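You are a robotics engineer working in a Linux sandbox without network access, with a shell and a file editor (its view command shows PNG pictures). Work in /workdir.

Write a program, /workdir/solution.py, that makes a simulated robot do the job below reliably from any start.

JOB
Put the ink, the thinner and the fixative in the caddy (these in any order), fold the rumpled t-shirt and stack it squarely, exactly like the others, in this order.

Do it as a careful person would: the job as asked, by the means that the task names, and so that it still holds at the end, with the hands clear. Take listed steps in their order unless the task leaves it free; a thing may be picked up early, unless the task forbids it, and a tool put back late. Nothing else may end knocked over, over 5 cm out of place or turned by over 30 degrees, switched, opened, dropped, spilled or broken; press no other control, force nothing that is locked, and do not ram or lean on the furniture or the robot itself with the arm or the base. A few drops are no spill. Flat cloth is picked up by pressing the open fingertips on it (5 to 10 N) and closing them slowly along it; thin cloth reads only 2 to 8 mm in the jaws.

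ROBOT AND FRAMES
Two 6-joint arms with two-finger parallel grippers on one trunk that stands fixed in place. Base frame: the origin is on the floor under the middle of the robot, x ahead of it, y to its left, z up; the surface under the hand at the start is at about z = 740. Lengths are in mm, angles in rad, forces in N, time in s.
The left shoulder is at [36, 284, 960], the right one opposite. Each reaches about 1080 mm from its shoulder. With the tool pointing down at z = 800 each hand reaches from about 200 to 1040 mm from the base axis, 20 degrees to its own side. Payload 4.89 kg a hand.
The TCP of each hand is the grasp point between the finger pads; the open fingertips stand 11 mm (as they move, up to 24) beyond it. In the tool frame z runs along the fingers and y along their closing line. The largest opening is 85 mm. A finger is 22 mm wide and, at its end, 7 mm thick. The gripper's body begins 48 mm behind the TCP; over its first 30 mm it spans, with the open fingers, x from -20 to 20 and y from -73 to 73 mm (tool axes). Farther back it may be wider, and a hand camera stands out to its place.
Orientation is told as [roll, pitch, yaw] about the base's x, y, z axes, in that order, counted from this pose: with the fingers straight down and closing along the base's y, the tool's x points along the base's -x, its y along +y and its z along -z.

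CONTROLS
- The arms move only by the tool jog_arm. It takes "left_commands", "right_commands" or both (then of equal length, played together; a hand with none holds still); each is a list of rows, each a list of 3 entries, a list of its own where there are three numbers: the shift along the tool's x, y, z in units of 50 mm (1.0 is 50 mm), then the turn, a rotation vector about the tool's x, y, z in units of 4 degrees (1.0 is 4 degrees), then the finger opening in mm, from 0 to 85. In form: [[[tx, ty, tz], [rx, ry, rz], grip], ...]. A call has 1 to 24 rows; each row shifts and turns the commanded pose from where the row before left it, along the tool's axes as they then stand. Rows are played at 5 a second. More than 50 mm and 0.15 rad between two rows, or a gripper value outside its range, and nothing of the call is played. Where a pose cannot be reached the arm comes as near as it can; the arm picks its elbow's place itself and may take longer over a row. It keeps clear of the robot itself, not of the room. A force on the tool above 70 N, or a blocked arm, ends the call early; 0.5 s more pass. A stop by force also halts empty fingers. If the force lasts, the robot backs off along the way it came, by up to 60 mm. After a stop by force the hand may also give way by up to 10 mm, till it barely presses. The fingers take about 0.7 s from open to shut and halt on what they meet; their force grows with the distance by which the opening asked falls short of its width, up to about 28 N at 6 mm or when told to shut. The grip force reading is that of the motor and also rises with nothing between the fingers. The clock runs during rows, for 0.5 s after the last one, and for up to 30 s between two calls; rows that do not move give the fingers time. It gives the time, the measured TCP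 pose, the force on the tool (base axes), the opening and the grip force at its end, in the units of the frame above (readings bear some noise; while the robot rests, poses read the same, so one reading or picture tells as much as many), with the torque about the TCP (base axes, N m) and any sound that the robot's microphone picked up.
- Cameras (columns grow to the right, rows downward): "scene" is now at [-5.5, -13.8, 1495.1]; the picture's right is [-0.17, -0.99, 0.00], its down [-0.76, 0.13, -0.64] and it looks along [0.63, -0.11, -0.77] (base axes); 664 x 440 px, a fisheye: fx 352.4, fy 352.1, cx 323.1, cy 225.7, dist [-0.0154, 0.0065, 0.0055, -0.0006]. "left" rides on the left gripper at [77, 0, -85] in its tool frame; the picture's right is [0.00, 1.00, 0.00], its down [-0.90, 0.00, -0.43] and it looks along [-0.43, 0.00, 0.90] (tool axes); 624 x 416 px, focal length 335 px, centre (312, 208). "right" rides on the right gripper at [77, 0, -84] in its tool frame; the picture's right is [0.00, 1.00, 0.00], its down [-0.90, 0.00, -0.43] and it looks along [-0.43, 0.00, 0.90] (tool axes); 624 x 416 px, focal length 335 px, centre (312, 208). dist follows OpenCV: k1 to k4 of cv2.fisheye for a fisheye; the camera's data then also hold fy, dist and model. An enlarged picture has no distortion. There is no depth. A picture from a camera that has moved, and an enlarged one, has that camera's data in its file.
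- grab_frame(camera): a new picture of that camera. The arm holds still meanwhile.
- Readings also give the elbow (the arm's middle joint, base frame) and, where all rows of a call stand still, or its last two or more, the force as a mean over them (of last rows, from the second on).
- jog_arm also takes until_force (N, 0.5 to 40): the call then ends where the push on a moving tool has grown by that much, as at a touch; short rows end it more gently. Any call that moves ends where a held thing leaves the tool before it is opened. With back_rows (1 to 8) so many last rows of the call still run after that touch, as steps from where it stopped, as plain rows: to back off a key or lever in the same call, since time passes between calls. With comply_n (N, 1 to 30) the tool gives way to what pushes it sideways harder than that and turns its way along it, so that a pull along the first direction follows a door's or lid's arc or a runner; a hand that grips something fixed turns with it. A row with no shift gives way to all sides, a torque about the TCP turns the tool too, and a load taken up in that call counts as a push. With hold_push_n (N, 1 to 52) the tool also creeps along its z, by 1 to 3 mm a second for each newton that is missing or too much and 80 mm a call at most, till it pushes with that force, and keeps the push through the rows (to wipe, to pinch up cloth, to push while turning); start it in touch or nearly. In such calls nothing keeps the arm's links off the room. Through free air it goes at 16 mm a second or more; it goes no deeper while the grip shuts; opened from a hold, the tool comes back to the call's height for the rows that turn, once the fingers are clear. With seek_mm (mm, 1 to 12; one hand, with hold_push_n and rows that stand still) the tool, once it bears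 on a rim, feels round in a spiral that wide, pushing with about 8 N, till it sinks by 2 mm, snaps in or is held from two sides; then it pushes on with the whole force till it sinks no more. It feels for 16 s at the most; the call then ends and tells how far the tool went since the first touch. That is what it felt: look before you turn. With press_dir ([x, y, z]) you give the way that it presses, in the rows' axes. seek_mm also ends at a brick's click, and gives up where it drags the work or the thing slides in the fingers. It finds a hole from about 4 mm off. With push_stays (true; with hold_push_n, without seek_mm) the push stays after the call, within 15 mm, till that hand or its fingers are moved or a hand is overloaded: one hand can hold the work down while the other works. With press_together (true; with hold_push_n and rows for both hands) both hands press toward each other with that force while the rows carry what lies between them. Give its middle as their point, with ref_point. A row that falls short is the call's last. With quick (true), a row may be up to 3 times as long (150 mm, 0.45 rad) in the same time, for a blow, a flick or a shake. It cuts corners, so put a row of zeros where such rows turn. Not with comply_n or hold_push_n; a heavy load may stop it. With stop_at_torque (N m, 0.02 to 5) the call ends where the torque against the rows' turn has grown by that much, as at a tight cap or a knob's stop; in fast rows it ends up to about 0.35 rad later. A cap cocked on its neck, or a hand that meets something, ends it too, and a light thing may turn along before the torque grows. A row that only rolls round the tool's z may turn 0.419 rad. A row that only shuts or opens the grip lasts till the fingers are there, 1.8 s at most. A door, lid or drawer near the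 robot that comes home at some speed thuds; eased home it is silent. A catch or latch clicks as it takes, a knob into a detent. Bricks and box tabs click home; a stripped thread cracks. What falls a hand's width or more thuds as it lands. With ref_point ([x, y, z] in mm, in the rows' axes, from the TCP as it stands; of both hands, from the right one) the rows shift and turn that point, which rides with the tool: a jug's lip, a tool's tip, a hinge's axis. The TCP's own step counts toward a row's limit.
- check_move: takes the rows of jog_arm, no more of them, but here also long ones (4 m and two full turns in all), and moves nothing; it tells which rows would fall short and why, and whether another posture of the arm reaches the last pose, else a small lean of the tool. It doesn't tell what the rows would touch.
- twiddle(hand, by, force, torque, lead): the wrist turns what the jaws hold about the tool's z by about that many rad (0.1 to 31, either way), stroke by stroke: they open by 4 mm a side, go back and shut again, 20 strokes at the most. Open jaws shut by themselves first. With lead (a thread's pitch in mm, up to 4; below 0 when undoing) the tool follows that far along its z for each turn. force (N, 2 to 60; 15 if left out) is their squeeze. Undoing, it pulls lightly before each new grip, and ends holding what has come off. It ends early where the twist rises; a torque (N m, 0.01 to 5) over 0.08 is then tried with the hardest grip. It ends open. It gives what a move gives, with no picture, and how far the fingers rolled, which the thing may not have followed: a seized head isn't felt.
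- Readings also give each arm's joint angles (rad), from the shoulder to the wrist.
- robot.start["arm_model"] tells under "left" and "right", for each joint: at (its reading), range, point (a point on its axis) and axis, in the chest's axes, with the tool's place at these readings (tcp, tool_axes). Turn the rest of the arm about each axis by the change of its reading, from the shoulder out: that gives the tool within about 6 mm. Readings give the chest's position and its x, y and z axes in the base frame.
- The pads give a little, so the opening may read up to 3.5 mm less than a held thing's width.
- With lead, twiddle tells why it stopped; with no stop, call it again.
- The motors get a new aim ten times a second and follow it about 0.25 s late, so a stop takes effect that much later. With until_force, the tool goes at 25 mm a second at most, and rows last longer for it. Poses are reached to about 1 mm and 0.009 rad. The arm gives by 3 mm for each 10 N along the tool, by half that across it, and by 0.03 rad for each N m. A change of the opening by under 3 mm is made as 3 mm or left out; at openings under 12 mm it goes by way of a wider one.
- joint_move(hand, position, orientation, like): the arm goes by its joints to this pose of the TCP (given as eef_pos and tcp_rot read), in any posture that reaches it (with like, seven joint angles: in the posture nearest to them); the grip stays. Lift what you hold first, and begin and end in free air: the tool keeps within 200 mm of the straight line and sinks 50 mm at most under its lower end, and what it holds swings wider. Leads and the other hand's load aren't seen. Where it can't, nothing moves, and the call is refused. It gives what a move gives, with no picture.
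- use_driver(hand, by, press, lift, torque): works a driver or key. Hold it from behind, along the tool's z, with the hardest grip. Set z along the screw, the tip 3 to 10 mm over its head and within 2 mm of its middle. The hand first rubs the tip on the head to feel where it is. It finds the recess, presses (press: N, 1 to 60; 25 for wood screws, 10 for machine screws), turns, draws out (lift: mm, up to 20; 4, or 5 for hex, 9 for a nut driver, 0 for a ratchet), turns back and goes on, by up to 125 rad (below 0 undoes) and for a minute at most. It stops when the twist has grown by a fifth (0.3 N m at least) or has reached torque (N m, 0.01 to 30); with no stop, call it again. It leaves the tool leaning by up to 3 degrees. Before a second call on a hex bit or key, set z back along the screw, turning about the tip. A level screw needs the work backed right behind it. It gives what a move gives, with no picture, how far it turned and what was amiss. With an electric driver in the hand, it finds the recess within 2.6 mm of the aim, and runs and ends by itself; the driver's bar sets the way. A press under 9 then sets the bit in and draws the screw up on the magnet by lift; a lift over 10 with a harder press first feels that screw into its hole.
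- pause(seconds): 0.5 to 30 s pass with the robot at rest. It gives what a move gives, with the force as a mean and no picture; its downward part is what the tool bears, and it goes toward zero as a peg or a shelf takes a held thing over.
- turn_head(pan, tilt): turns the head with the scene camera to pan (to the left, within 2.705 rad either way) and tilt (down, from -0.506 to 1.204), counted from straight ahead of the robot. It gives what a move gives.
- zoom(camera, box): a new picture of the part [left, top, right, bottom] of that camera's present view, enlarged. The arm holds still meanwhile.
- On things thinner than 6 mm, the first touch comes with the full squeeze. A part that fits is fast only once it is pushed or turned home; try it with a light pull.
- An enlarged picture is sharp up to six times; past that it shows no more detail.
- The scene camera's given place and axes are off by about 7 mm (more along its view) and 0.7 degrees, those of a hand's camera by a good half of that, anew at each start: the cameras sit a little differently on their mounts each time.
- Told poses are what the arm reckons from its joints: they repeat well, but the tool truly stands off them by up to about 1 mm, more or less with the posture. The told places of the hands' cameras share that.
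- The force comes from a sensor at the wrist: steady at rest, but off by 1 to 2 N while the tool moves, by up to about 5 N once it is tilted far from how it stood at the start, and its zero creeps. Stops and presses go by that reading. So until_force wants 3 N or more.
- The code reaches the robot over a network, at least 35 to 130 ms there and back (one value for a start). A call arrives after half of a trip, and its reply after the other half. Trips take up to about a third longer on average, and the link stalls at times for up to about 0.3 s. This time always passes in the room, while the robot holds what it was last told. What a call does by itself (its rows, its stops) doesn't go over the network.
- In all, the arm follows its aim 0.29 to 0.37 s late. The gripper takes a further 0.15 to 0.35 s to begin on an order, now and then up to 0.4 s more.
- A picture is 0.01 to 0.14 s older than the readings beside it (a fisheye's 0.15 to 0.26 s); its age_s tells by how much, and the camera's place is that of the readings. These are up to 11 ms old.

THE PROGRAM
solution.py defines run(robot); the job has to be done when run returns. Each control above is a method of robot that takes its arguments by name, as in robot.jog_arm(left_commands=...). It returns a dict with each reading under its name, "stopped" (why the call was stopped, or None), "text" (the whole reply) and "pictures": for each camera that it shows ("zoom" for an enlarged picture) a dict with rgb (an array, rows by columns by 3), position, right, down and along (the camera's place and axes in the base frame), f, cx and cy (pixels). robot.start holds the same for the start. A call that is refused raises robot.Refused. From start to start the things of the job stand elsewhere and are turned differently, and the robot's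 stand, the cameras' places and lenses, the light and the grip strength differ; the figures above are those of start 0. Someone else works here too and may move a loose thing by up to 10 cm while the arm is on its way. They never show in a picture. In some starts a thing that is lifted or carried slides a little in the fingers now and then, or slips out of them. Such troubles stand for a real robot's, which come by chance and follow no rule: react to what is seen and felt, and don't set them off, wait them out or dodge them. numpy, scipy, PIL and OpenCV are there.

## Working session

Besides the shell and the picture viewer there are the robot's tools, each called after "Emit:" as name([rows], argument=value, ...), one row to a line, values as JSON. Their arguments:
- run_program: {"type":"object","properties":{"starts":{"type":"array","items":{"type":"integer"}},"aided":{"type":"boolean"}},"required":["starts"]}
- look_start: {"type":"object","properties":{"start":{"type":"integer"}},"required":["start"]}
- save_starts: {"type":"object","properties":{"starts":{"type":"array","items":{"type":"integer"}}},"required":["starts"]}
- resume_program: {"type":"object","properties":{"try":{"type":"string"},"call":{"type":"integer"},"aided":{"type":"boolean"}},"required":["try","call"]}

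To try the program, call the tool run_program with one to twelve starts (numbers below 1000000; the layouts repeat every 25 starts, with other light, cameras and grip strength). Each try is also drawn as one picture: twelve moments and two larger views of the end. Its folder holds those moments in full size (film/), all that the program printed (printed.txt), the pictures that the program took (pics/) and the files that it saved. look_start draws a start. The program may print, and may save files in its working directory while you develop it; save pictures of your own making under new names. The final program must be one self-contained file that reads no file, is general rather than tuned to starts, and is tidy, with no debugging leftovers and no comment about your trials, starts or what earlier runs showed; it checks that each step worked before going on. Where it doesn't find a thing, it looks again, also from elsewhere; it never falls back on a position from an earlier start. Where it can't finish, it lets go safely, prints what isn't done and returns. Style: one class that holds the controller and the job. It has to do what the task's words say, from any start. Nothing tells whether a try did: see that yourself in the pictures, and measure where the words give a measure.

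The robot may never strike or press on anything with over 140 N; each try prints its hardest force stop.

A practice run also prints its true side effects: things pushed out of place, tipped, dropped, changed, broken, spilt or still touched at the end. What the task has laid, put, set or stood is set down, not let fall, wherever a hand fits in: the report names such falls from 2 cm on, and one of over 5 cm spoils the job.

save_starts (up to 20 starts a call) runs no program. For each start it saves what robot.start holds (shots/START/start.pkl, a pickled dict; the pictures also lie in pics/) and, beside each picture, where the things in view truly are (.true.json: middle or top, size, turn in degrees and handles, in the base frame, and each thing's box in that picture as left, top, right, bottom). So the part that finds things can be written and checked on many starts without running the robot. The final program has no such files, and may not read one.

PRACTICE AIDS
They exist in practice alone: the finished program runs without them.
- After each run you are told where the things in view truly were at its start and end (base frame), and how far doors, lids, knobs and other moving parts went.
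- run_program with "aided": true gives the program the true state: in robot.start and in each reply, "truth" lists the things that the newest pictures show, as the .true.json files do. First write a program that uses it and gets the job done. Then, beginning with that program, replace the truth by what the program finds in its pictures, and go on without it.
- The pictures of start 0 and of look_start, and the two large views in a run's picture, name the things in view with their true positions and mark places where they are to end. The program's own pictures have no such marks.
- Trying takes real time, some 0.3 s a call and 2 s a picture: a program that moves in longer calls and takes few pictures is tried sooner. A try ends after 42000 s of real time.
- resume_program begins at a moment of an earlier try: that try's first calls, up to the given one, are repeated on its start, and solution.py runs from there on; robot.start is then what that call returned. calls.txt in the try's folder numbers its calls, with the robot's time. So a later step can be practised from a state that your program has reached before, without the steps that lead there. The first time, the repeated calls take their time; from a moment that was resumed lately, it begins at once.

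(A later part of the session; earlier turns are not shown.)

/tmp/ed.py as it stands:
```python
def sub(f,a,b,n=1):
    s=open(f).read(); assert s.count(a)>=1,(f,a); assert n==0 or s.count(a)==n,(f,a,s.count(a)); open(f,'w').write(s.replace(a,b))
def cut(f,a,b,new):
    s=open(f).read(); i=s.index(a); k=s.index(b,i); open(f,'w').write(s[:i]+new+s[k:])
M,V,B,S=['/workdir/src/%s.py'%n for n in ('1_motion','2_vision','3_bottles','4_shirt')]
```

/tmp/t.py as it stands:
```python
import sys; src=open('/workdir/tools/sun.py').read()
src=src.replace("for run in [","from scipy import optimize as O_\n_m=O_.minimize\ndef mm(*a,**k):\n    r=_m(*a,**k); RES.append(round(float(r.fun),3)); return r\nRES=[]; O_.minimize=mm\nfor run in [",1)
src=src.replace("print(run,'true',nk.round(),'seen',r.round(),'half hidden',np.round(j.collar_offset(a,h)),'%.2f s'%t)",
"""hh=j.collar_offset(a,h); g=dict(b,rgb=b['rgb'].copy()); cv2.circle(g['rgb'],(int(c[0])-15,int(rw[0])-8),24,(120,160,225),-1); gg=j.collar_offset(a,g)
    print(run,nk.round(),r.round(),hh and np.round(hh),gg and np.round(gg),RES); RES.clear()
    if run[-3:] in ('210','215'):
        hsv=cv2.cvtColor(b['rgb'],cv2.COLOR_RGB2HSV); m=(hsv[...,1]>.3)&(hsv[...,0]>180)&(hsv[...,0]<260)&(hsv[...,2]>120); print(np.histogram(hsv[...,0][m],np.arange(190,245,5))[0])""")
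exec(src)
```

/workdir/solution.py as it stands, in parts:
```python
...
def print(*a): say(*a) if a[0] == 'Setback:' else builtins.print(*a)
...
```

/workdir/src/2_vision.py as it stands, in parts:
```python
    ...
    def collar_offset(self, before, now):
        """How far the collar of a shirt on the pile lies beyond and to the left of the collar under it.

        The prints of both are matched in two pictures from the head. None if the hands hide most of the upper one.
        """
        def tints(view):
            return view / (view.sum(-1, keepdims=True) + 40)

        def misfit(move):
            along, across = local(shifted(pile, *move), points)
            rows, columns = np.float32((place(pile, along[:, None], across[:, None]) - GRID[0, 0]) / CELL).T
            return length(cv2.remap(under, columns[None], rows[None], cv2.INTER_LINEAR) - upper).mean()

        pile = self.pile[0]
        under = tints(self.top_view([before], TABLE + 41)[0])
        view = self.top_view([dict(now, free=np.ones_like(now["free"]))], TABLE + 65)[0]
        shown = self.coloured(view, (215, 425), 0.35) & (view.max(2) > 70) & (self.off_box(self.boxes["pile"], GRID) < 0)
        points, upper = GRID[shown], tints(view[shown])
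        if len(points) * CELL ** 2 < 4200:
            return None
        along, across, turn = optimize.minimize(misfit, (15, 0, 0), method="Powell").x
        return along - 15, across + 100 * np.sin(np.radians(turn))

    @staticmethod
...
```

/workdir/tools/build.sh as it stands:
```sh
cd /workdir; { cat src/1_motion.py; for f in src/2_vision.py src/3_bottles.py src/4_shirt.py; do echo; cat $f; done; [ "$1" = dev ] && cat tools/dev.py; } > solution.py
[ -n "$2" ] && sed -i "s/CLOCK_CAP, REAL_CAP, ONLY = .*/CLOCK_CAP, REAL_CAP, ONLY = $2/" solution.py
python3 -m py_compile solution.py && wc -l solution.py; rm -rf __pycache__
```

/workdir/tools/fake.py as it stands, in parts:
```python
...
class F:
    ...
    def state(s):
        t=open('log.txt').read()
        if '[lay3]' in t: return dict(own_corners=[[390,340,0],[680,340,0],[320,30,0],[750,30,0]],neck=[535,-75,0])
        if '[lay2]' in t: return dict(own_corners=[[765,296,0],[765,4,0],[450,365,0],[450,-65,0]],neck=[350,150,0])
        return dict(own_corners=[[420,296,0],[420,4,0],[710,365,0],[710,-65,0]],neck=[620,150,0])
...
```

```bash
cd /workdir && python3 - <<'E'
exec(open('/tmp/ed.py').read())
sub(V,"< 4200:","< 3600:")
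sub(V,'''        along, across, turn = optimize.minimize(misfit, (15, 0, 0), method="Powell").x
        return along - 15, across + 100 * np.sin(np.radians(turn))
''','''        match = optimize.minimize(misfit, (15, 0, 0), method="Powell")
        along, across, turn = match.x
        return (along - 15, across + 100 * np.sin(np.radians(turn))) if match.fun < 0.06 else None
''')
E
python3 /tmp/t.py | cut -c1-90; bash tools/build.sh; python3 -m pyflakes solution.py 2>&1 | head; awk 'length>124' solution.py; sed -n '/def collar_lane/,$p' solution.py
```

```text
014_start100 [12.  1.] [11.  2.] [12. -0.] None [0.022, 0.022, 0.124]
014_start101 [8. 3.] [ 6. 11.] [8. 4.] None [0.022, 0.021, 0.114]
014_start105 [  6. -51.] [  1. -46.] [ -0. -43.] None [0.022, 0.02, 0.113]
014_start106 [ 6. 11.] [12. 15.] [13.  9.] None [0.021, 0.02, 0.148]
014_start107 [11. 10.] [14. 14.] [14. 17.] None [0.017, 0.017, 0.129]
014_start110 [ 9. -7.] [14.  4.] [15. -1.] None [0.02, 0.022, 0.125]
014_start111 [-7.  1.] [-7.  6.] [-6. -4.] None [0.021, 0.017, 0.125]
014_start113 [ 21. -11.] [22. -1.] [22. -2.] None [0.014, 0.014, 0.135]
014_start122 [21.  3.] [25. 10.] [26.  4.] None [0.014, 0.013, 0.155]
016_start150 [-23.  -6.] [-13. -18.] [-12. -25.] None [0.044, 0.04, 0.132]
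016_start155 [-15.  11.] [-5. 16.] [-4. 10.] None [0.031, 0.028, 0.13]
016_start157 [-9.  8.] [-3.  9.] [-0. -4.] None [0.032, 0.032, 0.118]
016_start161 [-9. -4.] [-4.  2.] [-3. -1.] None [0.024, 0.024, 0.127]
016_start168 [-3.  1.] [2. 5.] [2. 5.] None [0.016, 0.014, 0.114]
016_start172 [-17.  14.] [-22.  15.] None None [0.021, 0.136]
018_start208 [ 6. -8.] [  6. -10.] [ 5. -8.] None [0.026, 0.022, 0.113]
018_start203 [-11.   8.] [-3.  4.] None None [0.034, 0.116]
018_start205 [-17.   0.] [-0. -5.] None None [0.043, 0.116]
018_start212 [-11.   4.] [-13.   2.] [-12.   1.] None [0.019, 0.018, 0.126]
018_start219 [-9. 14.] [ 2. 11.] None None [0.035, 0.112]
018_start221 [-24.  -4.] [-19.  12.] None None [0.048, 0.118]
018_start210 [16. -8.] [ 8. -8.] None None [0.023, 0.128]
[   0    0 8945 1388    6   31  386   78   18    1]
018_start215 [ 1. 27.] [ 7. 19.] [ 7. 15.] None [0.036, 0.034, 0.116]
[    0    30 15244   771     2    44   312    67     5     4]
1389 solution.py
python3.13: No module named pyflakes
    def collar_lane(self, frame):
        """How far the collar's middle, between its two tips, lies to the left of a frame that starts at the collar."""
        along, across = local(frame, self.cloth)
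        lanes = np.arange(-90, 91, 2.0)
        rim = np.array([along[np.abs(across - lane) < 2].min(initial=along.min() + 45) for lane in lanes])
        tips = np.minimum(rim[:-10] + rim[10:] - 2 * rim[5:-5], 12)
        return lanes[29:-29][ndimage.gaussian_filter1d(tips[:-48] + tips[48:], 1.5).argmax()]

    def demand(self, errors, limit, complaint):
        """Raises if an error passes the limit, which widens as time runs short."""
        if np.abs(errors).max() > limit * np.interp(self.state["clock"] / TIME_LIMIT, (0.4, 0.8), (1, 1.6)):
            raise RuntimeError(complaint)

    def flap(self, frame, side, crease, part):
        """Where to pinch a part of one side, and where to lay it for the side to fold along a crease."""
        station, closeness, slack = part
        along, across = local(frame, self.cloth)
        start = self.grip_point(side * across - closeness * np.abs(along - station), left_of(frame[1]))
        along, across = local(frame, start)
        return start, place(frame, along, side * min(2 * crease + slack - side * across, 60))

    def turning(self, frame, flaps, teams, least_height=32):
        """The options for turning flaps over at once, each team of hands taking them in its order."""
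        starts, goals = zip(*flaps)
        return self.options([self.arcs(dict(zip(team, starts)), dict(zip(team, goals)), 16, roll, least_height)
                             for roll in ROLLS for team in teams], yaw=bearing(frame[1]))

    def turn_over(self, frame, tracks):
        self.carry(tracks, 30, needs_all=False)
        self.let_go(tracks)
        self.look_at_shirt(place(frame, 220), height=10)

    def turn_singly(self, frame, start, goal, least_height=32):
        self.turn_over(frame, self.grasp(self.turning(frame, [(start, goal)], [[hand] for hand in SIDE], least_height)))

    def fold_side(self, frame, side, crease, other_half):
        """Folds one side in, at once if both hands reach it, else seam first; gives the shirt's frame after that.

        The crease is to be this far from the middle, and at the hem the other edge is other_half from it.
        """
        def found_again(frame):
            collar = place(frame, local(frame, self.cloth)[0].min(), self.collar_lane(frame))
            return collar, unit(place(frame, 400, self.edges(frame, 400)[int(side < 0)] + side * other_half) - collar)

        frame = found_again(frame)
        sleeve, seam, corner = (self.flap(frame, side, crease, part) for part in (SLEEVE, SEAM, CORNER))
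        teams = [team for team in itertools.permutations(SIDE) if self.lean_needed(team[1], corner[0], TABLE) < 9]
        together = self.turning(frame, [sleeve, corner], teams)
        if together and self.choose(together, (0, -20, 20))[1] > 6:
            self.turn_over(frame, self.grasp(together, (0, -20, 20)))
        else:
            self.turn_singly(frame, *seam, least_height=42)
            self.turn_singly(frame, self.flap(frame, side, crease, SLEEVE)[0], sleeve[1])
        for mends_left in (3, 2, 1, 0):
            frame = found_again(frame)
            along, across = local(frame, self.cloth)
            shoulder, hem = ((side * across)[part].max() for part in (along < 260, along > 330))
            waist = side * self.edges(frame, 300)[int(side > 0)]
            if max(shoulder, hem) <= crease + 36 and hem <= waist + 24:
                return frame
            if mends_left and shoulder > crease + 36:
                self.turn_singly(frame, *self.flap(frame, side, crease, SLEEVE))
            elif mends_left:
                start = self.flap(frame, side, crease, STRAY_CORNER)[0]
                self.turn_singly(frame, start, place(frame, along.max() - 16, side * 40), least_height=50)
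        raise RuntimeError("a side doesn't stay folded")

    def fold_sides(self, frame):
        """Folds the flat shirt to a strip; gives the strip's frame."""
        first = -1 if length(place(frame, 220, -150)) < length(place(frame, 220, 150)) else 1
        frame = self.fold_side(frame, first, FOLDED_HALF_WIDTH, np.ptp(self.edges(frame, 400)) / 2)
        excess = first * self.edges(frame, 120)[int(first > 0)] - FOLDED_HALF_WIDTH
        frame = self.fold_side(frame, -first, FOLDED_HALF_WIDTH - np.clip(0.4 * excess, -6, 6), FOLDED_HALF_WIDTH)
        frame = self.centred(frame, 90, 50)
        widths = np.array([np.ptp(self.edges(frame, station)) for station in (90, 150, 220)])
        self.demand(widths - 2 * FOLDED_HALF_WIDTH - 6, 24, "the strip is not as wide as the pile")
        self.demand(local(frame, self.cloth)[1], FOLDED_HALF_WIDTH + 32, "the sides aren't folded straight")
        lane = self.collar_lane(frame)
        self.demand(lane, 22, "the collar is off the middle")
        return place(frame, 0, lane / 2), frame[1]

    def end_corners(self, frame, inset, margin):
        """Places for the two hands just inside the corners of a strip's far end, and the strip's length."""
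        along, across = local(frame, self.cloth)
        end = np.median([along[np.abs(across - lane) < 5].max(initial=0) for lane in np.linspace(-60, 60, 7)])
        edges = self.edges(frame, end - 32)
        return {"left": place(frame, end - inset, edges[1] - margin),
                "right": place(frame, end - inset, edges[0] + margin)}, end

    def fold_hem(self, frame):
        """Folds the hem up to the collar; gives the packet's frame."""
        starts, end = self.end_corners(frame, 28, 20)
        station = 2 * FOLDED_LENGTH - (end - 28) + 33
        lanes = local(frame, np.array([starts[hand] for hand in SIDE]))[1]
        half_span = min(np.ptp(lanes) / 2, FOLDED_HALF_WIDTH - 20)
        goals = {hand: place(frame, station, lanes.mean() + side * half_span) for hand, side in SIDE.items()}
        options = self.options([self.arcs(starts, goals, 29, roll) for roll in ROLLS], (22, 30))
        self.carry(self.grasp(options, (0,), press=True), 30)
        self.let_go(SIDE)
        self.look_at_shirt(place(frame, 115), NARROW, height=16)
        along = local(frame, self.cloth)[0]
        axis = unit(place(frame, along.max() - 35, self.edges(frame, along.max() - 35).mean()) - frame[0])
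        frame = frame[0] + along.min() * axis, axis
        self.demand(np.ptp(along) - FOLDED_LENGTH - 3, 22, "the packet is not as long as the pile")
        self.demand(local(frame, self.cloth)[1], FOLDED_HALF_WIDTH + 29, "the hem isn't folded straight")
        return frame

    def stack(self, frame):
        """Lifts the packet by its fold and lays it, face up, on the pile."""
        starts, end = self.end_corners(frame, 22, 24)
        self.measure_pile()
        before = self.overview()[0]
        pile, top, hang = self.pile[0], TABLE + 40, end - 25
        centre, span = (starts["left"] + starts["right"]) / 2, length(starts["left"] - starts["right"])
        aside = local(frame, centre)[1]
        angle, pile_angle = bearing(frame[1]) + 90, bearing(pile[1]) + 90
        last = 42 - end / 2
        raised = [*centre - 0.8 * hang * frame[1], top + hang + 20, angle]
        waypoints = [self.abreast(centre - back * frame[1], TABLE + height, angle, span)
                     for back, height in ((0, 0), (15, 50))]
        waypoints += self.swing([*centre, TABLE, angle], raised, span)
        waypoints += self.swing(raised, [*place(pile, last + hang + 40, aside), top + hang + 50, pile_angle], span)
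        lowering = [self.abreast(place(pile, last + short, aside), top + height, pile_angle, span)
                    for short, height in ((hang + 30, hang), (25, 45), (0, 28))]
        tracks = self.grasp(self.options([waypoints + lowering], (18, 26)), (0,), 50, press=True, least_width=3.5)
        self.carry({hand: track[:-3] for hand, track in tracks.items()})
        self.lay_squarely({hand: track[-4:] for hand, track in tracks.items()}, (place(pile, last, aside), pile[1]), before)
        self.let_go(SIDE, 34)

    def lay_squarely(self, tracks, end, before):
        """Lowers the hanging packet onto the pile, then draws it on or lays it anew till its collar is over the one below.

        The tracks lead from where it hangs to the frame at their end; the picture shows the pile without it.
        """
        goal, steps = end, (1, 2, 3)
        for _ in range(3):
            turn = wrap(bearing(goal[1]) - bearing(end[1]))
            self.carry({hand: [self.pose(place(goal, *local(end, pose[:2])), pose[2], pose[5] + turn, 0, pose[3:5])
                               for pose in (track[step] for step in steps)] for hand, track in tracks.items()}, 30)
            offset = self.collar_offset(before, self.picture("scene"))
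            if offset is None:
                return
            beyond, beside = offset
            self.demand(beside, 25, "the packet hangs askew")
            if abs(beside) > 13:
                goal, steps = shifted(goal, -beyond, 0, -0.7 * np.degrees(beside / 175)), (2, 1, 0, 1, 2, 3)
            elif abs(beyond) > 9:
                goal, steps = shifted(goal, -beyond, 0, 0), (3,) if beyond > 0 else (2, 1, 0, 1, 2, 3)
            else:
                return

    def stack_fault(self):
        """How far the stack's edges, its size, its turn or its print's middle are off those of the pile before."""
        frame, half, _ = self.pile
        now = self.find_pile(self.survey(frame[0], 450, NARROW), TABLE + 58)
        if now is None:
            return np.inf
        (centre, axis), growth, motif = now[0], now[1] - half, now[2]
        overhang = np.abs(local(frame, centre)) + growth
        return max(*overhang, *2 * growth - 4, 150 * length(axis - frame[1]), abs(local(frame, motif)[1]))

    def take_off_pile(self):
        frame = self.pile[0]
        self.cloth_centre = frame[0]
        self.move_clear(place(frame, 50), TABLE + 52, bearing(frame[1]))

    def fold_and_stack(self):
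        self.measure_pile()
        on_pile = False
        for _ in range(4):
            try:
                if on_pile:
                    self.check_time(needed=350)
                    on_pile = False
                    self.take_off_pile()
                self.stack(self.fold_hem(self.fold_sides(self.flatten())))
                on_pile = True
                if self.stack_fault() < STACK_TOLERANCE:
                    return
            except self.setbacks as setback:
                self.recover(setback)
        raise RuntimeError("it doesn't come out square")

    # ---------------------------------------------------------------- the whole job

    def check_time(self, needed=0):
        if self.state["clock"] + needed > TIME_LIMIT:
            raise TimeoutError("out of time")

    def recover(self, setback):
        """Gets the hands free after a setback, setting down what they hold; tells whether they had lifted it."""
        print("Setback:", setback)
        shut = [hand for hand in SIDE if self.opening[hand] == 0]
        holding = [hand for hand in shut if self.holds(hand)]
        bottle = [hand for hand in holding if self.width(hand) > 20]
        high = [hand for hand in holding if self.where(hand)[2] > TABLE + 70
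                or self.off_box(self.boxes["pile"], self.where(hand)[:2]) < 0]
        moved = any(self.where(hand)[2] > TABLE + 40 for hand in shut)
        try:
            if bottle:
                self.move({bottle[0]: [self.altered(self.where(bottle[0]), z=BOTTLE_GRIP)]}, until_force=4)
            elif high:
                self.trail(high[0])
        except self.setbacks as second:
            print("Setback:", second)
        shut = [hand for hand in shut if self.opening[hand] == 0]
        if shut:
            self.let_go(shut, 44)
        return moved

    def run(self):
        bottles = self.stow_bottles, "the bottles are not all in the caddy"
        for step, undone in (bottles, (self.fold_and_stack, "the t-shirt is not neatly folded and stacked"), bottles):
            try:
                step()
            except (TimeoutError, *self.setbacks) as reason:
                print(f"Not done: {undone} ({reason}).")
        try:
            self.travel(REST)
        except self.setbacks as reason:
            print(f"The arms are not back at rest ({reason}).")


def run(robot):
    Job(robot).run()
```

```bash
cd /workdir && python3 - <<'E'
exec(open('/tmp/ed.py').read())
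sub(S,'''        print("Setback:", setback)
''','''        print(f"Setback at {self.state['clock']:.0f} s: {setback}.")
''')
sub(S,'''            print("Setback:", second)
''','''            print(f"It can't be set down properly: {second}.")
''')
E
bash tools/build.sh && cp solution.py runs/sol_019.py && python3 tools/sim.py 3 | cut -c1-200
grep -n -i "debug\|TODO\|open(\|start [0-9]" solution.py
```

```text
1389 solution.py
   plan heap room 15 unwound [0, 6] 
   visible 0.76 pile [ 389. -192.] offset [-28.   8.] lean [ -0. -18. -91.] [ 0. 18. 89.]
3 done ones 2 calls 134 pics 43 clock 283.2 held 79 gap 32 lean 22 cpu 13 lay1 (array([733., 155.]), -30) lay2 (array([753.,  80.]), -30) bot [-1.0, -51.0, 49.0] [-66.2   0.8]
```

Emit:
run_program(starts=[227,229,232,234,236,238,239,241,243,245,247,248])

```text
start 227: the program ran to its end; ended at 833 s after 412 calls; force stops 0; side effects: none; picture: runs/019_start227/film.png
truly, at the start (base frame, mm): ink middle [734.0, 31.0, 777.0], turned -128.0 degrees; paint caddy top [726.0, -193.0, 744.0], turned 44.0 degrees; thinner middle [661.0, -76.0, 777.0], turned -64.0 degrees; fixative middle [847.0, -31.0, 777.0], turned -96.0 degrees; painted t-shirt middle [867.0, -319.0, 772.0], its own corners (two of the hem, then the upper outer ends) [[802.0, -273.0, 741.0], [864.0, -311.0, 741.0], [844.0, -427.0, 741.0], [871.0, -224.0, 741.0]], the middle of its top edge [918.0, -388.0, 745.0], 20% lying open; folded white t-shirt middle [515.0, 27.0, 771.0], turned -132.0 degrees; folded white t-shirt middle [527.0, 23.0, 750.0], turned -135.0 degrees; caddy middle [726.0, -193.0, 757.0], turned 44.0 degrees
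truly, at the end (base frame, mm): ink middle [762.0, -155.0, 781.0], turned -130.0 degrees; paint caddy top [726.0, -193.0, 744.0], turned 43.0 degrees; thinner middle [690.0, -224.0, 781.0], turned -18.0 degrees; fixative middle [726.0, -189.0, 781.0], turned -96.0 degrees; painted t-shirt middle [834.0, 176.0, 746.0], its own corners (two of the hem, then the upper outer ends) [[1062.0, 233.0, 754.0], [973.0, -29.0, 759.0], [641.0, 43.0, 767.0], [821.0, 389.0, 748.0]], the middle of its top edge [647.0, 243.0, 742.0], 86% lying open
Setback at 402 s: no room for the hands.
Setback at 490 s: no room for the hands.
Not done: the t-shirt is not neatly folded and stacked (out of time).

start 229: the program ran to its end; ended at 328 s after 173 calls; force stops 0; side effects: none; picture: runs/019_start229/film.png
truly, at the start (base frame, mm): ink middle [530.0, 29.0, 777.0], turned -180.0 degrees; paint caddy top [572.0, -100.0, 744.0], turned -114.0 degrees; thinner middle [681.0, 31.0, 777.0], turned -38.0 degrees; fixative middle [508.0, 90.0, 777.0], turned -139.0 degrees; painted t-shirt middle [857.0, -85.0, 772.0], its own corners (two of the hem, then the upper outer ends) [[778.0, -89.0, 741.0], [850.0, -81.0, 741.0], [906.0, -184.0, 741.0], [803.0, -7.0, 741.0]], the middle of its top edge [941.0, -108.0, 745.0], 21% lying open; caddy middle [572.0, -100.0, 757.0], turned -114.0 degrees; folded white t-shirt middle [350.0, -141.0, 771.0], turned -90.0 degrees; folded white t-shirt middle [360.0, -138.0, 750.0], turned -92.0 degrees
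truly, at the end (base frame, mm): ink middle [551.0, -144.0, 781.0], turned 150.0 degrees; paint caddy top [572.0, -100.0, 744.0], turned -114.0 degrees; thinner middle [567.0, -106.0, 781.0], turned -36.0 degrees; fixative middle [592.0, -52.0, 781.0], turned -139.0 degrees; painted t-shirt middle [334.0, -147.0, 795.0], its own corners (two of the hem, then the upper outer ends) [[436.0, -76.0, 783.0], [427.0, -179.0, 786.0], [350.0, -101.0, 802.0], [355.0, -188.0, 799.0]], the middle of its top edge [454.0, -152.0, 783.0], 28% lying open

start 232: the program ran to its end; ended at 346 s after 188 calls; force stops 0; side effects: none; picture: runs/019_start232/film.png
truly, at the start (base frame, mm): ink middle [862.0, -173.0, 777.0], turned -167.0 degrees; paint caddy top [802.0, -431.0, 744.0], turned -66.0 degrees; thinner middle [674.0, -201.0, 777.0], turned -98.0 degrees; fixative middle [741.0, -113.0, 777.0], turned 41.0 degrees; painted t-shirt middle [973.0, -375.0, 772.0], its own corners (two of the hem, then the upper outer ends) [[894.0, -372.0, 741.0], [967.0, -370.0, 741.0], [1014.0, -477.0, 741.0], [925.0, -293.0, 741.0]], the middle of its top edge [1054.0, -404.0, 745.0], 20% lying open; folded white t-shirt middle [492.0, -386.0, 771.0], turned -87.0 degrees; folded white t-shirt middle [502.0, -380.0, 750.0], turned -90.0 degrees; caddy middle [802.0, -431.0, 757.0], turned -66.0 degrees
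truly, at the end (base frame, mm): ink middle [824.0, -472.0, 781.0], turned -168.0 degrees; paint caddy top [802.0, -431.0, 744.0], turned -66.0 degrees; thinner middle [806.0, -428.0, 781.0], turned -98.0 degrees; fixative middle [785.0, -381.0, 781.0], turned 40.0 degrees; painted t-shirt middle [481.0, -382.0, 794.0], its own corners (two of the hem, then the upper outer ends) [[590.0, -347.0, 783.0], [585.0, -419.0, 788.0], [514.0, -358.0, 801.0], [492.0, -412.0, 800.0]], the middle of its top edge [593.0, -364.0, 786.0], 27% lying open; folded white t-shirt middle [492.0, -386.0, 771.0], turned -87.0 degrees; folded white t-shirt middle [502.0, -380.0, 750.0], turned -90.0 degrees

start 234: the program ran to its end; ended at 632 s after 323 calls; force stops 0; side effects: none; picture: runs/019_start234/film.png
truly, at the start (base frame, mm): ink middle [403.0, -5.0, 777.0], turned -111.0 degrees; paint caddy top [611.0, -167.0, 744.0], turned -85.0 degrees; thinner middle [466.0, 9.0, 777.0], turned 33.0 degrees; fixative middle [689.0, 116.0, 777.0], turned -175.0 degrees; painted t-shirt middle [782.0, -73.0, 772.0], its own corners (two of the hem, then the upper outer ends) [[710.0, -107.0, 741.0], [775.0, -72.0, 741.0], [865.0, -147.0, 741.0], [703.0, -22.0, 741.0]], the middle of its top edge [868.0, -63.0, 745.0], 21% lying open; caddy middle [611.0, -167.0, 757.0], turned -85.0 degrees
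truly, at the end (base frame, mm): ink middle [611.0, -161.0, 781.0], turned -111.0 degrees; paint caddy top [611.0, -167.0, 744.0], turned -85.0 degrees; thinner middle [615.0, -213.0, 781.0], turned 94.0 degrees; fixative middle [608.0, -118.0, 781.0], turned -176.0 degrees; painted t-shirt middle [352.0, -156.0, 795.0], its own corners (two of the hem, then the upper outer ends) [[464.0, -129.0, 788.0], [447.0, -196.0, 793.0], [382.0, -129.0, 806.0], [392.0, -157.0, 787.0]], the middle of its top edge [466.0, -147.0, 794.0], 27% lying open; folded white t-shirt middle [353.0, -160.0, 771.0], turned -89.0 degrees
Setback at 133 s: the cloth slipped out.
It can't be set down properly: an arm would meet the other or the wall.
Setback at 351 s: no room for the hands.
Setback at 361 s: no room for the hands.

start 236: the program ran to its end; ended at 336 s after 187 calls; force stops 0; side effects: none; picture: runs/019_start236/film.png
truly, at the start (base frame, mm): ink middle [348.0, 46.0, 777.0], turned -155.0 degrees; paint caddy top [590.0, 128.0, 744.0], turned -38.0 degrees; thinner middle [402.0, 96.0, 777.0], turned 166.0 degrees; fixative middle [436.0, 5.0, 777.0], turned -1.0 degrees; painted t-shirt middle [816.0, -136.0, 772.0], its own corners (two of the hem, then the upper outer ends) [[739.0, -118.0, 741.0], [811.0, -130.0, 741.0], [836.0, -244.0, 741.0], [785.0, -47.0, 741.0]], the middle of its top edge [891.0, -181.0, 745.0], 21% lying open; folded white t-shirt middle [387.0, -160.0, 771.0], turned -91.0 degrees; caddy middle [590.0, 128.0, 757.0], turned -38.0 degrees; folded white t-shirt middle [397.0, -158.0, 750.0], turned -94.0 degrees
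truly, at the end (base frame, mm): ink middle [551.0, 159.0, 781.0], turned -155.0 degrees; paint caddy top [590.0, 128.0, 744.0], turned -38.0 degrees; thinner middle [627.0, 97.0, 781.0], turned -117.0 degrees; fixative middle [588.0, 129.0, 781.0], turned -1.0 degrees; painted t-shirt middle [378.0, -159.0, 797.0], its own corners (two of the hem, then the upper outer ends) [[473.0, -130.0, 792.0], [461.0, -194.0, 787.0], [408.0, -162.0, 800.0], [383.0, -183.0, 797.0]], the middle of its top edge [497.0, -169.0, 783.0], 26% lying open; folded white t-shirt middle [387.0, -160.0, 771.0], turned -91.0 degrees

start 238: the program ran to its end; ended at 824 s after 392 calls; force stops 0; side effects: none; picture: runs/019_start238/film.png
truly, at the start (base frame, mm): ink middle [548.0, 220.0, 777.0], turned 86.0 degrees; paint caddy top [639.0, -10.0, 744.0], turned 77.0 degrees; thinner middle [637.0, 152.0, 777.0], turned -50.0 degrees; fixative middle [663.0, 297.0, 777.0], turned 149.0 degrees; painted t-shirt middle [897.0, 42.0, 772.0], its own corners (two of the hem, then the upper outer ends) [[819.0, 28.0, 741.0], [890.0, 45.0, 741.0], [958.0, -50.0, 741.0], [833.0, 111.0, 741.0]], the middle of its top edge [983.0, 29.0, 745.0], 20% lying open; caddy middle [639.0, -10.0, 757.0], turned 77.0 degrees; folded white t-shirt middle [407.0, 3.0, 771.0], turned -99.0 degrees; folded white t-shirt middle [417.0, 0.0, 750.0], turned -102.0 degrees
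truly, at the end (base frame, mm): ink middle [635.0, -13.0, 781.0], turned 86.0 degrees; paint caddy top [639.0, -10.0, 744.0], turned 77.0 degrees; thinner middle [624.0, -64.0, 781.0], turned -50.0 degrees; fixative middle [647.0, 35.0, 781.0], turned 168.0 degrees; painted t-shirt middle [650.0, 341.0, 744.0], its own corners (two of the hem, then the upper outer ends) [[803.0, 416.0, 759.0], [740.0, 121.0, 754.0], [464.0, 210.0, 741.0], [614.0, 532.0, 742.0]], the middle of its top edge [477.0, 429.0, 742.0], 86% lying open
Setback at 80 s: the bottle slipped out.
Setback at 102 s: the bottle slipped out.
Setback at 397 s: the packet hangs askew.
Not done: the t-shirt is not neatly folded and stacked (out of time).

start 239: the program ran to its end; ended at 329 s after 176 calls; force stops 0; side effects: none; picture: runs/019_start239/film.png
truly, at the start (base frame, mm): ink middle [670.0, 179.0, 777.0], turned 12.0 degrees; paint caddy top [680.0, -58.0, 744.0], turned 94.0 degrees; thinner middle [619.0, -273.0, 777.0], turned 4.0 degrees; fixative middle [576.0, 1.0, 777.0], turned 172.0 degrees; painted t-shirt middle [909.0, -135.0, 772.0], its own corners (two of the hem, then the upper outer ends) [[831.0, -147.0, 741.0], [902.0, -132.0, 741.0], [968.0, -229.0, 741.0], [847.0, -64.0, 741.0]], the middle of its top edge [995.0, -149.0, 745.0], 21% lying open; folded white t-shirt middle [385.0, -174.0, 771.0], turned -88.0 degrees; folded white t-shirt middle [395.0, -169.0, 750.0], turned -91.0 degrees; caddy middle [680.0, -58.0, 757.0], turned 94.0 degrees
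truly, at the end (base frame, mm): ink middle [678.0, -65.0, 781.0], turned 13.0 degrees; paint caddy top [680.0, -58.0, 744.0], turned 94.0 degrees; thinner middle [675.0, -11.0, 781.0], turned 4.0 degrees; fixative middle [679.0, -108.0, 781.0], turned 172.0 degrees; painted t-shirt middle [373.0, -174.0, 797.0], its own corners (two of the hem, then the upper outer ends) [[473.0, -124.0, 792.0], [460.0, -228.0, 783.0], [379.0, -131.0, 805.0], [381.0, -197.0, 804.0]], the middle of its top edge [487.0, -169.0, 783.0], 26% lying open; folded white t-shirt middle [385.0, -174.0, 771.0], turned -88.0 degrees

start 241: the program ran to its end; ended at 414 s after 223 calls; force stops 0; side effects: none; picture: runs/019_start241/film.png
truly, at the start (base frame, mm): ink middle [590.0, -92.0, 777.0], turned -157.0 degrees; paint caddy top [711.0, -240.0, 744.0], turned -76.0 degrees; thinner middle [654.0, 135.0, 777.0], turned -123.0 degrees; fixative middle [666.0, -44.0, 777.0], turned 46.0 degrees; painted t-shirt middle [855.0, -191.0, 772.0], its own corners (two of the hem, then the upper outer ends) [[780.0, -216.0, 741.0], [848.0, -189.0, 741.0], [929.0, -274.0, 741.0], [783.0, -131.0, 741.0]], the middle of its top edge [942.0, -191.0, 745.0], 20% lying open; caddy middle [711.0, -240.0, 757.0], turned -76.0 degrees; folded white t-shirt middle [403.0, -210.0, 771.0], turned -89.0 degrees; folded white t-shirt middle [413.0, -206.0, 750.0], turned -91.0 degrees
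truly, at the end (base frame, mm): ink middle [720.0, -286.0, 781.0], turned -128.0 degrees; paint caddy top [711.0, -240.0, 744.0], turned -76.0 degrees; thinner middle [708.0, -236.0, 781.0], turned -125.0 degrees; fixative middle [696.0, -188.0, 781.0], turned 78.0 degrees; painted t-shirt middle [391.0, -206.0, 798.0], its own corners (two of the hem, then the upper outer ends) [[477.0, -176.0, 798.0], [490.0, -232.0, 784.0], [388.0, -191.0, 806.0], [430.0, -213.0, 791.0]], the middle of its top edge [506.0, -206.0, 783.0], 26% lying open; folded white t-shirt middle [403.0, -210.0, 771.0], turned -89.0 degrees; folded white t-shirt middle [413.0, -206.0, 750.0], turned -91.0 degrees
Setback at 47 s: the bottle slipped out.

start 243: the program ran to its end; ended at 346 s after 176 calls; force stops 0; side effects: none; picture: runs/019_start243/film.png
truly, at the start (base frame, mm): ink middle [467.0, 203.0, 777.0], turned -47.0 degrees; paint caddy top [584.0, -51.0, 744.0], turned -86.0 degrees; thinner middle [528.0, 262.0, 777.0], turned 135.0 degrees; fixative middle [686.0, 151.0, 777.0], turned -36.0 degrees; painted t-shirt middle [851.0, 35.0, 772.0], its own corners (two of the hem, then the upper outer ends) [[775.0, 12.0, 741.0], [843.0, 37.0, 741.0], [921.0, -50.0, 741.0], [780.0, 97.0, 741.0]], the middle of its top edge [937.0, 32.0, 745.0], 21% lying open; caddy middle [584.0, -51.0, 757.0], turned -86.0 degrees; folded white t-shirt middle [336.0, 19.0, 771.0], turned -89.0 degrees; folded white t-shirt middle [346.0, 23.0, 750.0], turned -91.0 degrees
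truly, at the end (base frame, mm): ink middle [587.0, -52.0, 781.0], turned -17.0 degrees; paint caddy top [584.0, -51.0, 744.0], turned -86.0 degrees; thinner middle [583.0, -3.0, 781.0], turned 136.0 degrees; fixative middle [592.0, -103.0, 781.0], turned -35.0 degrees; painted t-shirt middle [333.0, 26.0, 795.0], its own corners (two of the hem, then the upper outer ends) [[441.0, 87.0, 786.0], [439.0, -32.0, 787.0], [371.0, 39.0, 792.0], [347.0, -7.0, 796.0]], the middle of its top edge [448.0, 10.0, 783.0], 27% lying open

start 245: the program ran to its end; ended at 702 s after 368 calls; force stops 0; side effects: none; picture: runs/019_start245/film.png
truly, at the start (base frame, mm): ink middle [638.0, -39.0, 777.0], turned 110.0 degrees; paint caddy top [670.0, -234.0, 744.0], turned -83.0 degrees; thinner middle [518.0, -57.0, 777.0], turned 26.0 degrees; fixative middle [720.0, 51.0, 777.0], turned -105.0 degrees; painted t-shirt middle [955.0, -198.0, 772.0], its own corners (two of the hem, then the upper outer ends) [[875.0, -198.0, 741.0], [948.0, -194.0, 741.0], [998.0, -299.0, 741.0], [905.0, -118.0, 741.0]], the middle of its top edge [1037.0, -225.0, 745.0], 21% lying open; folded white t-shirt middle [457.0, -211.0, 771.0], turned -92.0 degrees; folded white t-shirt middle [467.0, -210.0, 750.0], turned -94.0 degrees; caddy middle [670.0, -234.0, 757.0], turned -83.0 degrees
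truly, at the end (base frame, mm): ink middle [679.0, -282.0, 781.0], turned 110.0 degrees; paint caddy top [670.0, -234.0, 744.0], turned -83.0 degrees; thinner middle [673.0, -233.0, 781.0], turned 25.0 degrees; fixative middle [668.0, -182.0, 781.0], turned -108.0 degrees; painted t-shirt middle [460.0, -216.0, 793.0], its own corners (two of the hem, then the upper outer ends) [[568.0, -148.0, 791.0], [570.0, -277.0, 793.0], [476.0, -186.0, 791.0], [492.0, -234.0, 787.0]], the middle of its top edge [574.0, -220.0, 792.0], 30% lying open; folded white t-shirt middle [457.0, -211.0, 771.0], turned -92.0 degrees; folded white t-shirt middle [467.0, -210.0, 750.0], turned -94.0 degrees
Setback at 386 s: no room for the hands.
Setback at 415 s: no room for the hands.
Not done: the t-shirt is not neatly folded and stacked (out of time).

start 247: the program ran to its end; ended at 508 s after 278 calls; force stops 0; side effects: none; picture: runs/019_start247/film.png
truly, at the start (base frame, mm): ink middle [670.0, -42.0, 777.0], turned 1.0 degrees; paint caddy top [568.0, -85.0, 744.0], turned -82.0 degrees; thinner middle [395.0, 210.0, 777.0], turned -37.0 degrees; fixative middle [613.0, 183.0, 777.0], turned 42.0 degrees; painted t-shirt middle [773.0, -53.0, 772.0], its own corners (two of the hem, then the upper outer ends) [[695.0, -36.0, 741.0], [767.0, -47.0, 741.0], [794.0, -161.0, 741.0], [740.0, 36.0, 741.0]], the middle of its top edge [847.0, -97.0, 745.0], 21% lying open; caddy middle [568.0, -85.0, 757.0], turned -82.0 degrees
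truly, at the end (base frame, mm): ink middle [575.0, -132.0, 781.0], turned 1.0 degrees; paint caddy top [568.0, -85.0, 744.0], turned -82.0 degrees; thinner middle [566.0, -82.0, 781.0], turned -35.0 degrees; fixative middle [562.0, -43.0, 781.0], turned 151.0 degrees; painted t-shirt middle [340.0, -59.0, 795.0], its own corners (two of the hem, then the upper outer ends) [[446.0, -7.0, 786.0], [411.0, -91.0, 793.0], [350.0, -39.0, 802.0], [371.0, -80.0, 794.0]], the middle of its top edge [454.0, -62.0, 783.0], 28% lying open
Setback at 35 s: the fixative is not where it was seen.
Setback at 75 s: the fixative is not where it was seen.
Setback at 88 s: the fixative is not where it was seen.
Setback at 100 s: the fixative is not where it was seen.
Setback at 112 s: the fixative is not where it was seen.
Setback at 125 s: the fixative is not where it was seen.
Setback at 138 s: the fixative is not where it was seen.
Setback at 150 s: the fixative is not where it was seen.
Setback at 162 s: the fixative is not where it was seen.
Setback at 174 s: the fixative is not where it was seen.
Not done: the bottles are not all in the caddy (a bottle stays outside).

start 248: the program ran to its end; ended at 388 s after 220 calls; force stops 0; side effects: none; picture: runs/019_start248/film.png
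truly, at the start (base frame, mm): ink middle [642.0, -89.0, 777.0], turned -151.0 degrees; paint caddy top [615.0, -313.0, 744.0], turned -113.0 degrees; thinner middle [861.0, -221.0, 777.0], turned 132.0 degrees; fixative middle [742.0, -217.0, 777.0], turned 124.0 degrees; painted t-shirt middle [820.0, -411.0, 772.0], its own corners (two of the hem, then the upper outer ends) [[752.0, -369.0, 741.0], [816.0, -404.0, 741.0], [803.0, -520.0, 741.0], [819.0, -317.0, 741.0]], the middle of its top edge [875.0, -478.0, 745.0], 21% lying open; folded white t-shirt middle [419.0, -150.0, 771.0], turned -134.0 degrees; folded white t-shirt middle [429.0, -155.0, 750.0], turned -136.0 degrees; caddy middle [615.0, -313.0, 757.0], turned -113.0 degrees
truly, at the end (base frame, mm): ink middle [620.0, -314.0, 781.0], turned -150.0 degrees; paint caddy top [615.0, -313.0, 744.0], turned -113.0 degrees; thinner middle [642.0, -266.0, 781.0], turned 133.0 degrees; fixative middle [601.0, -357.0, 781.0], turned 120.0 degrees; painted t-shirt middle [416.0, -145.0, 794.0], its own corners (two of the hem, then the upper outer ends) [[519.0, -196.0, 791.0], [450.0, -242.0, 783.0], [456.0, -202.0, 789.0], [420.0, -176.0, 788.0]], the middle of its top edge [492.0, -225.0, 789.0], 27% lying open; caddy middle [615.0, -313.0, 757.0], turned -113.0 degrees; folded white t-shirt middle [419.0, -150.0, 771.0], turned -134.0 degrees
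```

```bash
cd /workdir && for s in 227 229 232 234 236 238 239 241 243 245 247 248; do echo $s $(ls runs/019_start$s/pics/*.png | wc -l) $(stat -c %y runs/019_start$s/film.png | cut -c12-16) $(ls runs/019_start$s | tr '\n' ' '); done; cat runs/019_start247/printed.txt | head -3; ls runs/019_start229/pics/*.png | xargs -n1 basename | tr '\n' ' '; cat runs/019_start229/pics/1[0-1]*left.json | head -c 600; cat tools/cam.py
```

```text
227 92 00:00 calls.txt film film.png pics printed.txt solution.py
229 44 00:00 calls.txt film film.png pics printed.txt solution.py
232 48 00:00 calls.txt film film.png pics printed.txt solution.py
234 76 00:00 calls.txt film film.png pics printed.txt solution.py
236 47 00:00 calls.txt film film.png pics printed.txt solution.py
238 84 00:00 calls.txt film film.png pics printed.txt solution.py
239 45 00:00 calls.txt film film.png pics printed.txt solution.py
241 55 00:00 calls.txt film film.png pics printed.txt solution.py
243 45 00:00 calls.txt film film.png pics printed.txt solution.py
245 87 00:00 calls.txt film film.png pics printed.txt solution.py
247 86 00:00 calls.txt film film.png pics printed.txt solution.py
248 57 00:00 calls.txt film film.png pics printed.txt solution.py
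Setback at 35 s: the fixative is not where it was seen.
Setback at 75 s: the fixative is not where it was seen.
Setback at 88 s: the fixative is not where it was seen.
000_left.png 000_right.png 000_scene.png 003_scene.png 005_right.png 008_right.png 023_scene.png 025_right.png 028_left.png 043_scene.png 045_right.png 048_right.png 063_scene.png 065_right.png 068_right.png 070_right.png 074_scene.png 076_right.png 079_right.png 096_left.png 098_left.png 100_left.png 114_left.png 116_left.png 118_left.png 129_left.png 131_left.png 133_left.png 144_left.png 146_left.png 148_left.png 158_left.png 160_left.png 163_left.png 174_left.png 176_left.png 178_right.png 180_right.png 184_scene.png 193_scene.png 197_right.png 199_right.png 202_scene.png 204_right.png {"position": [644.1, 211.5, 1190.6], "right": [0.9777, -0.2097, -0.0033], "down": [-0.1877, -0.882, 0.432], "along": [-0.0935, -0.4219, -0.9019], "f": 334.7, "cx": 312.0, "cy": 208.0, "age_s": 0.045}{"position": [644.7, 529.0, 1189.1], "right": [0.941, -0.3384, -0.0006], "down": [-0.3054, -0.8502, 0.4288], "along": [-0.1457, -0.4033, -0.9035], "f": 334.7, "cx": 312.0, "cy": 208.0, "age_s": 0.027}{"position": [581.4, 351.8, 1191.2], "right": [0.9439, -0.3304, 0.0017], "down": [-0.2987, -0.8514, 0.4311], "along": [-0.141, -0.4074, -0.9023], "f": 334.7, "cx": 312.0, "cy": 208.0, "age_s": 0.044}{"import pickle, numpy as np, cv2, json
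def load(i): return pickle.load(open(f'/workdir/shots/{i}/start.pkl','rb'))
def loadpic(path):
    p=json.load(open(path[:-4]+'.json')); p['rgb']=cv2.imread(path)[:,:,::-1].copy()
    for k in ('position','right','down','along'): p[k]=np.array(p[k],float)
    return p
def project(p,P):
    P=np.asarray(P,float); d=P-np.asarray(p['position'])
    x=d@np.asarray(p['right']); y=d@np.asarray(p['down']); z=d@np.asarray(p['along'])
    if p.get('model')=='fisheye':
        r=np.hypot(x,y); th=np.arctan2(r,z); k=p['dist']
        td=th*(1+k[0]*th**2+k[1]*th**4+k[2]*th**6+k[3]*th**8); s=td/np.maximum(r,1e-9)
        return np.stack([p['cx']+p['f']*x*s,p['cy']+p.get('fy',p['f'])*y*s],-1)
    z=np.maximum(z,1e-3)
    return np.stack([p['cx']+p['f']*x/z,p['cy']+p.get('fy',p['f'])*y/z],-1)
def top(p,z=740,x0=0,x1=1500,y0=-700,y1=1200,res=3):
    xs=np.arange(x1,x0,-res); ys=np.arange(y1,y0,-res)
    X,Y=np.meshgrid(xs,ys,indexing='ij')
    uv=project(p,np.stack([X,Y,np.full_like(X,z)],-1)).astype(np.float32)
    return cv2.remap(p['rgb'],uv[...,0],uv[...,1],cv2.INTER_LINEAR)
```

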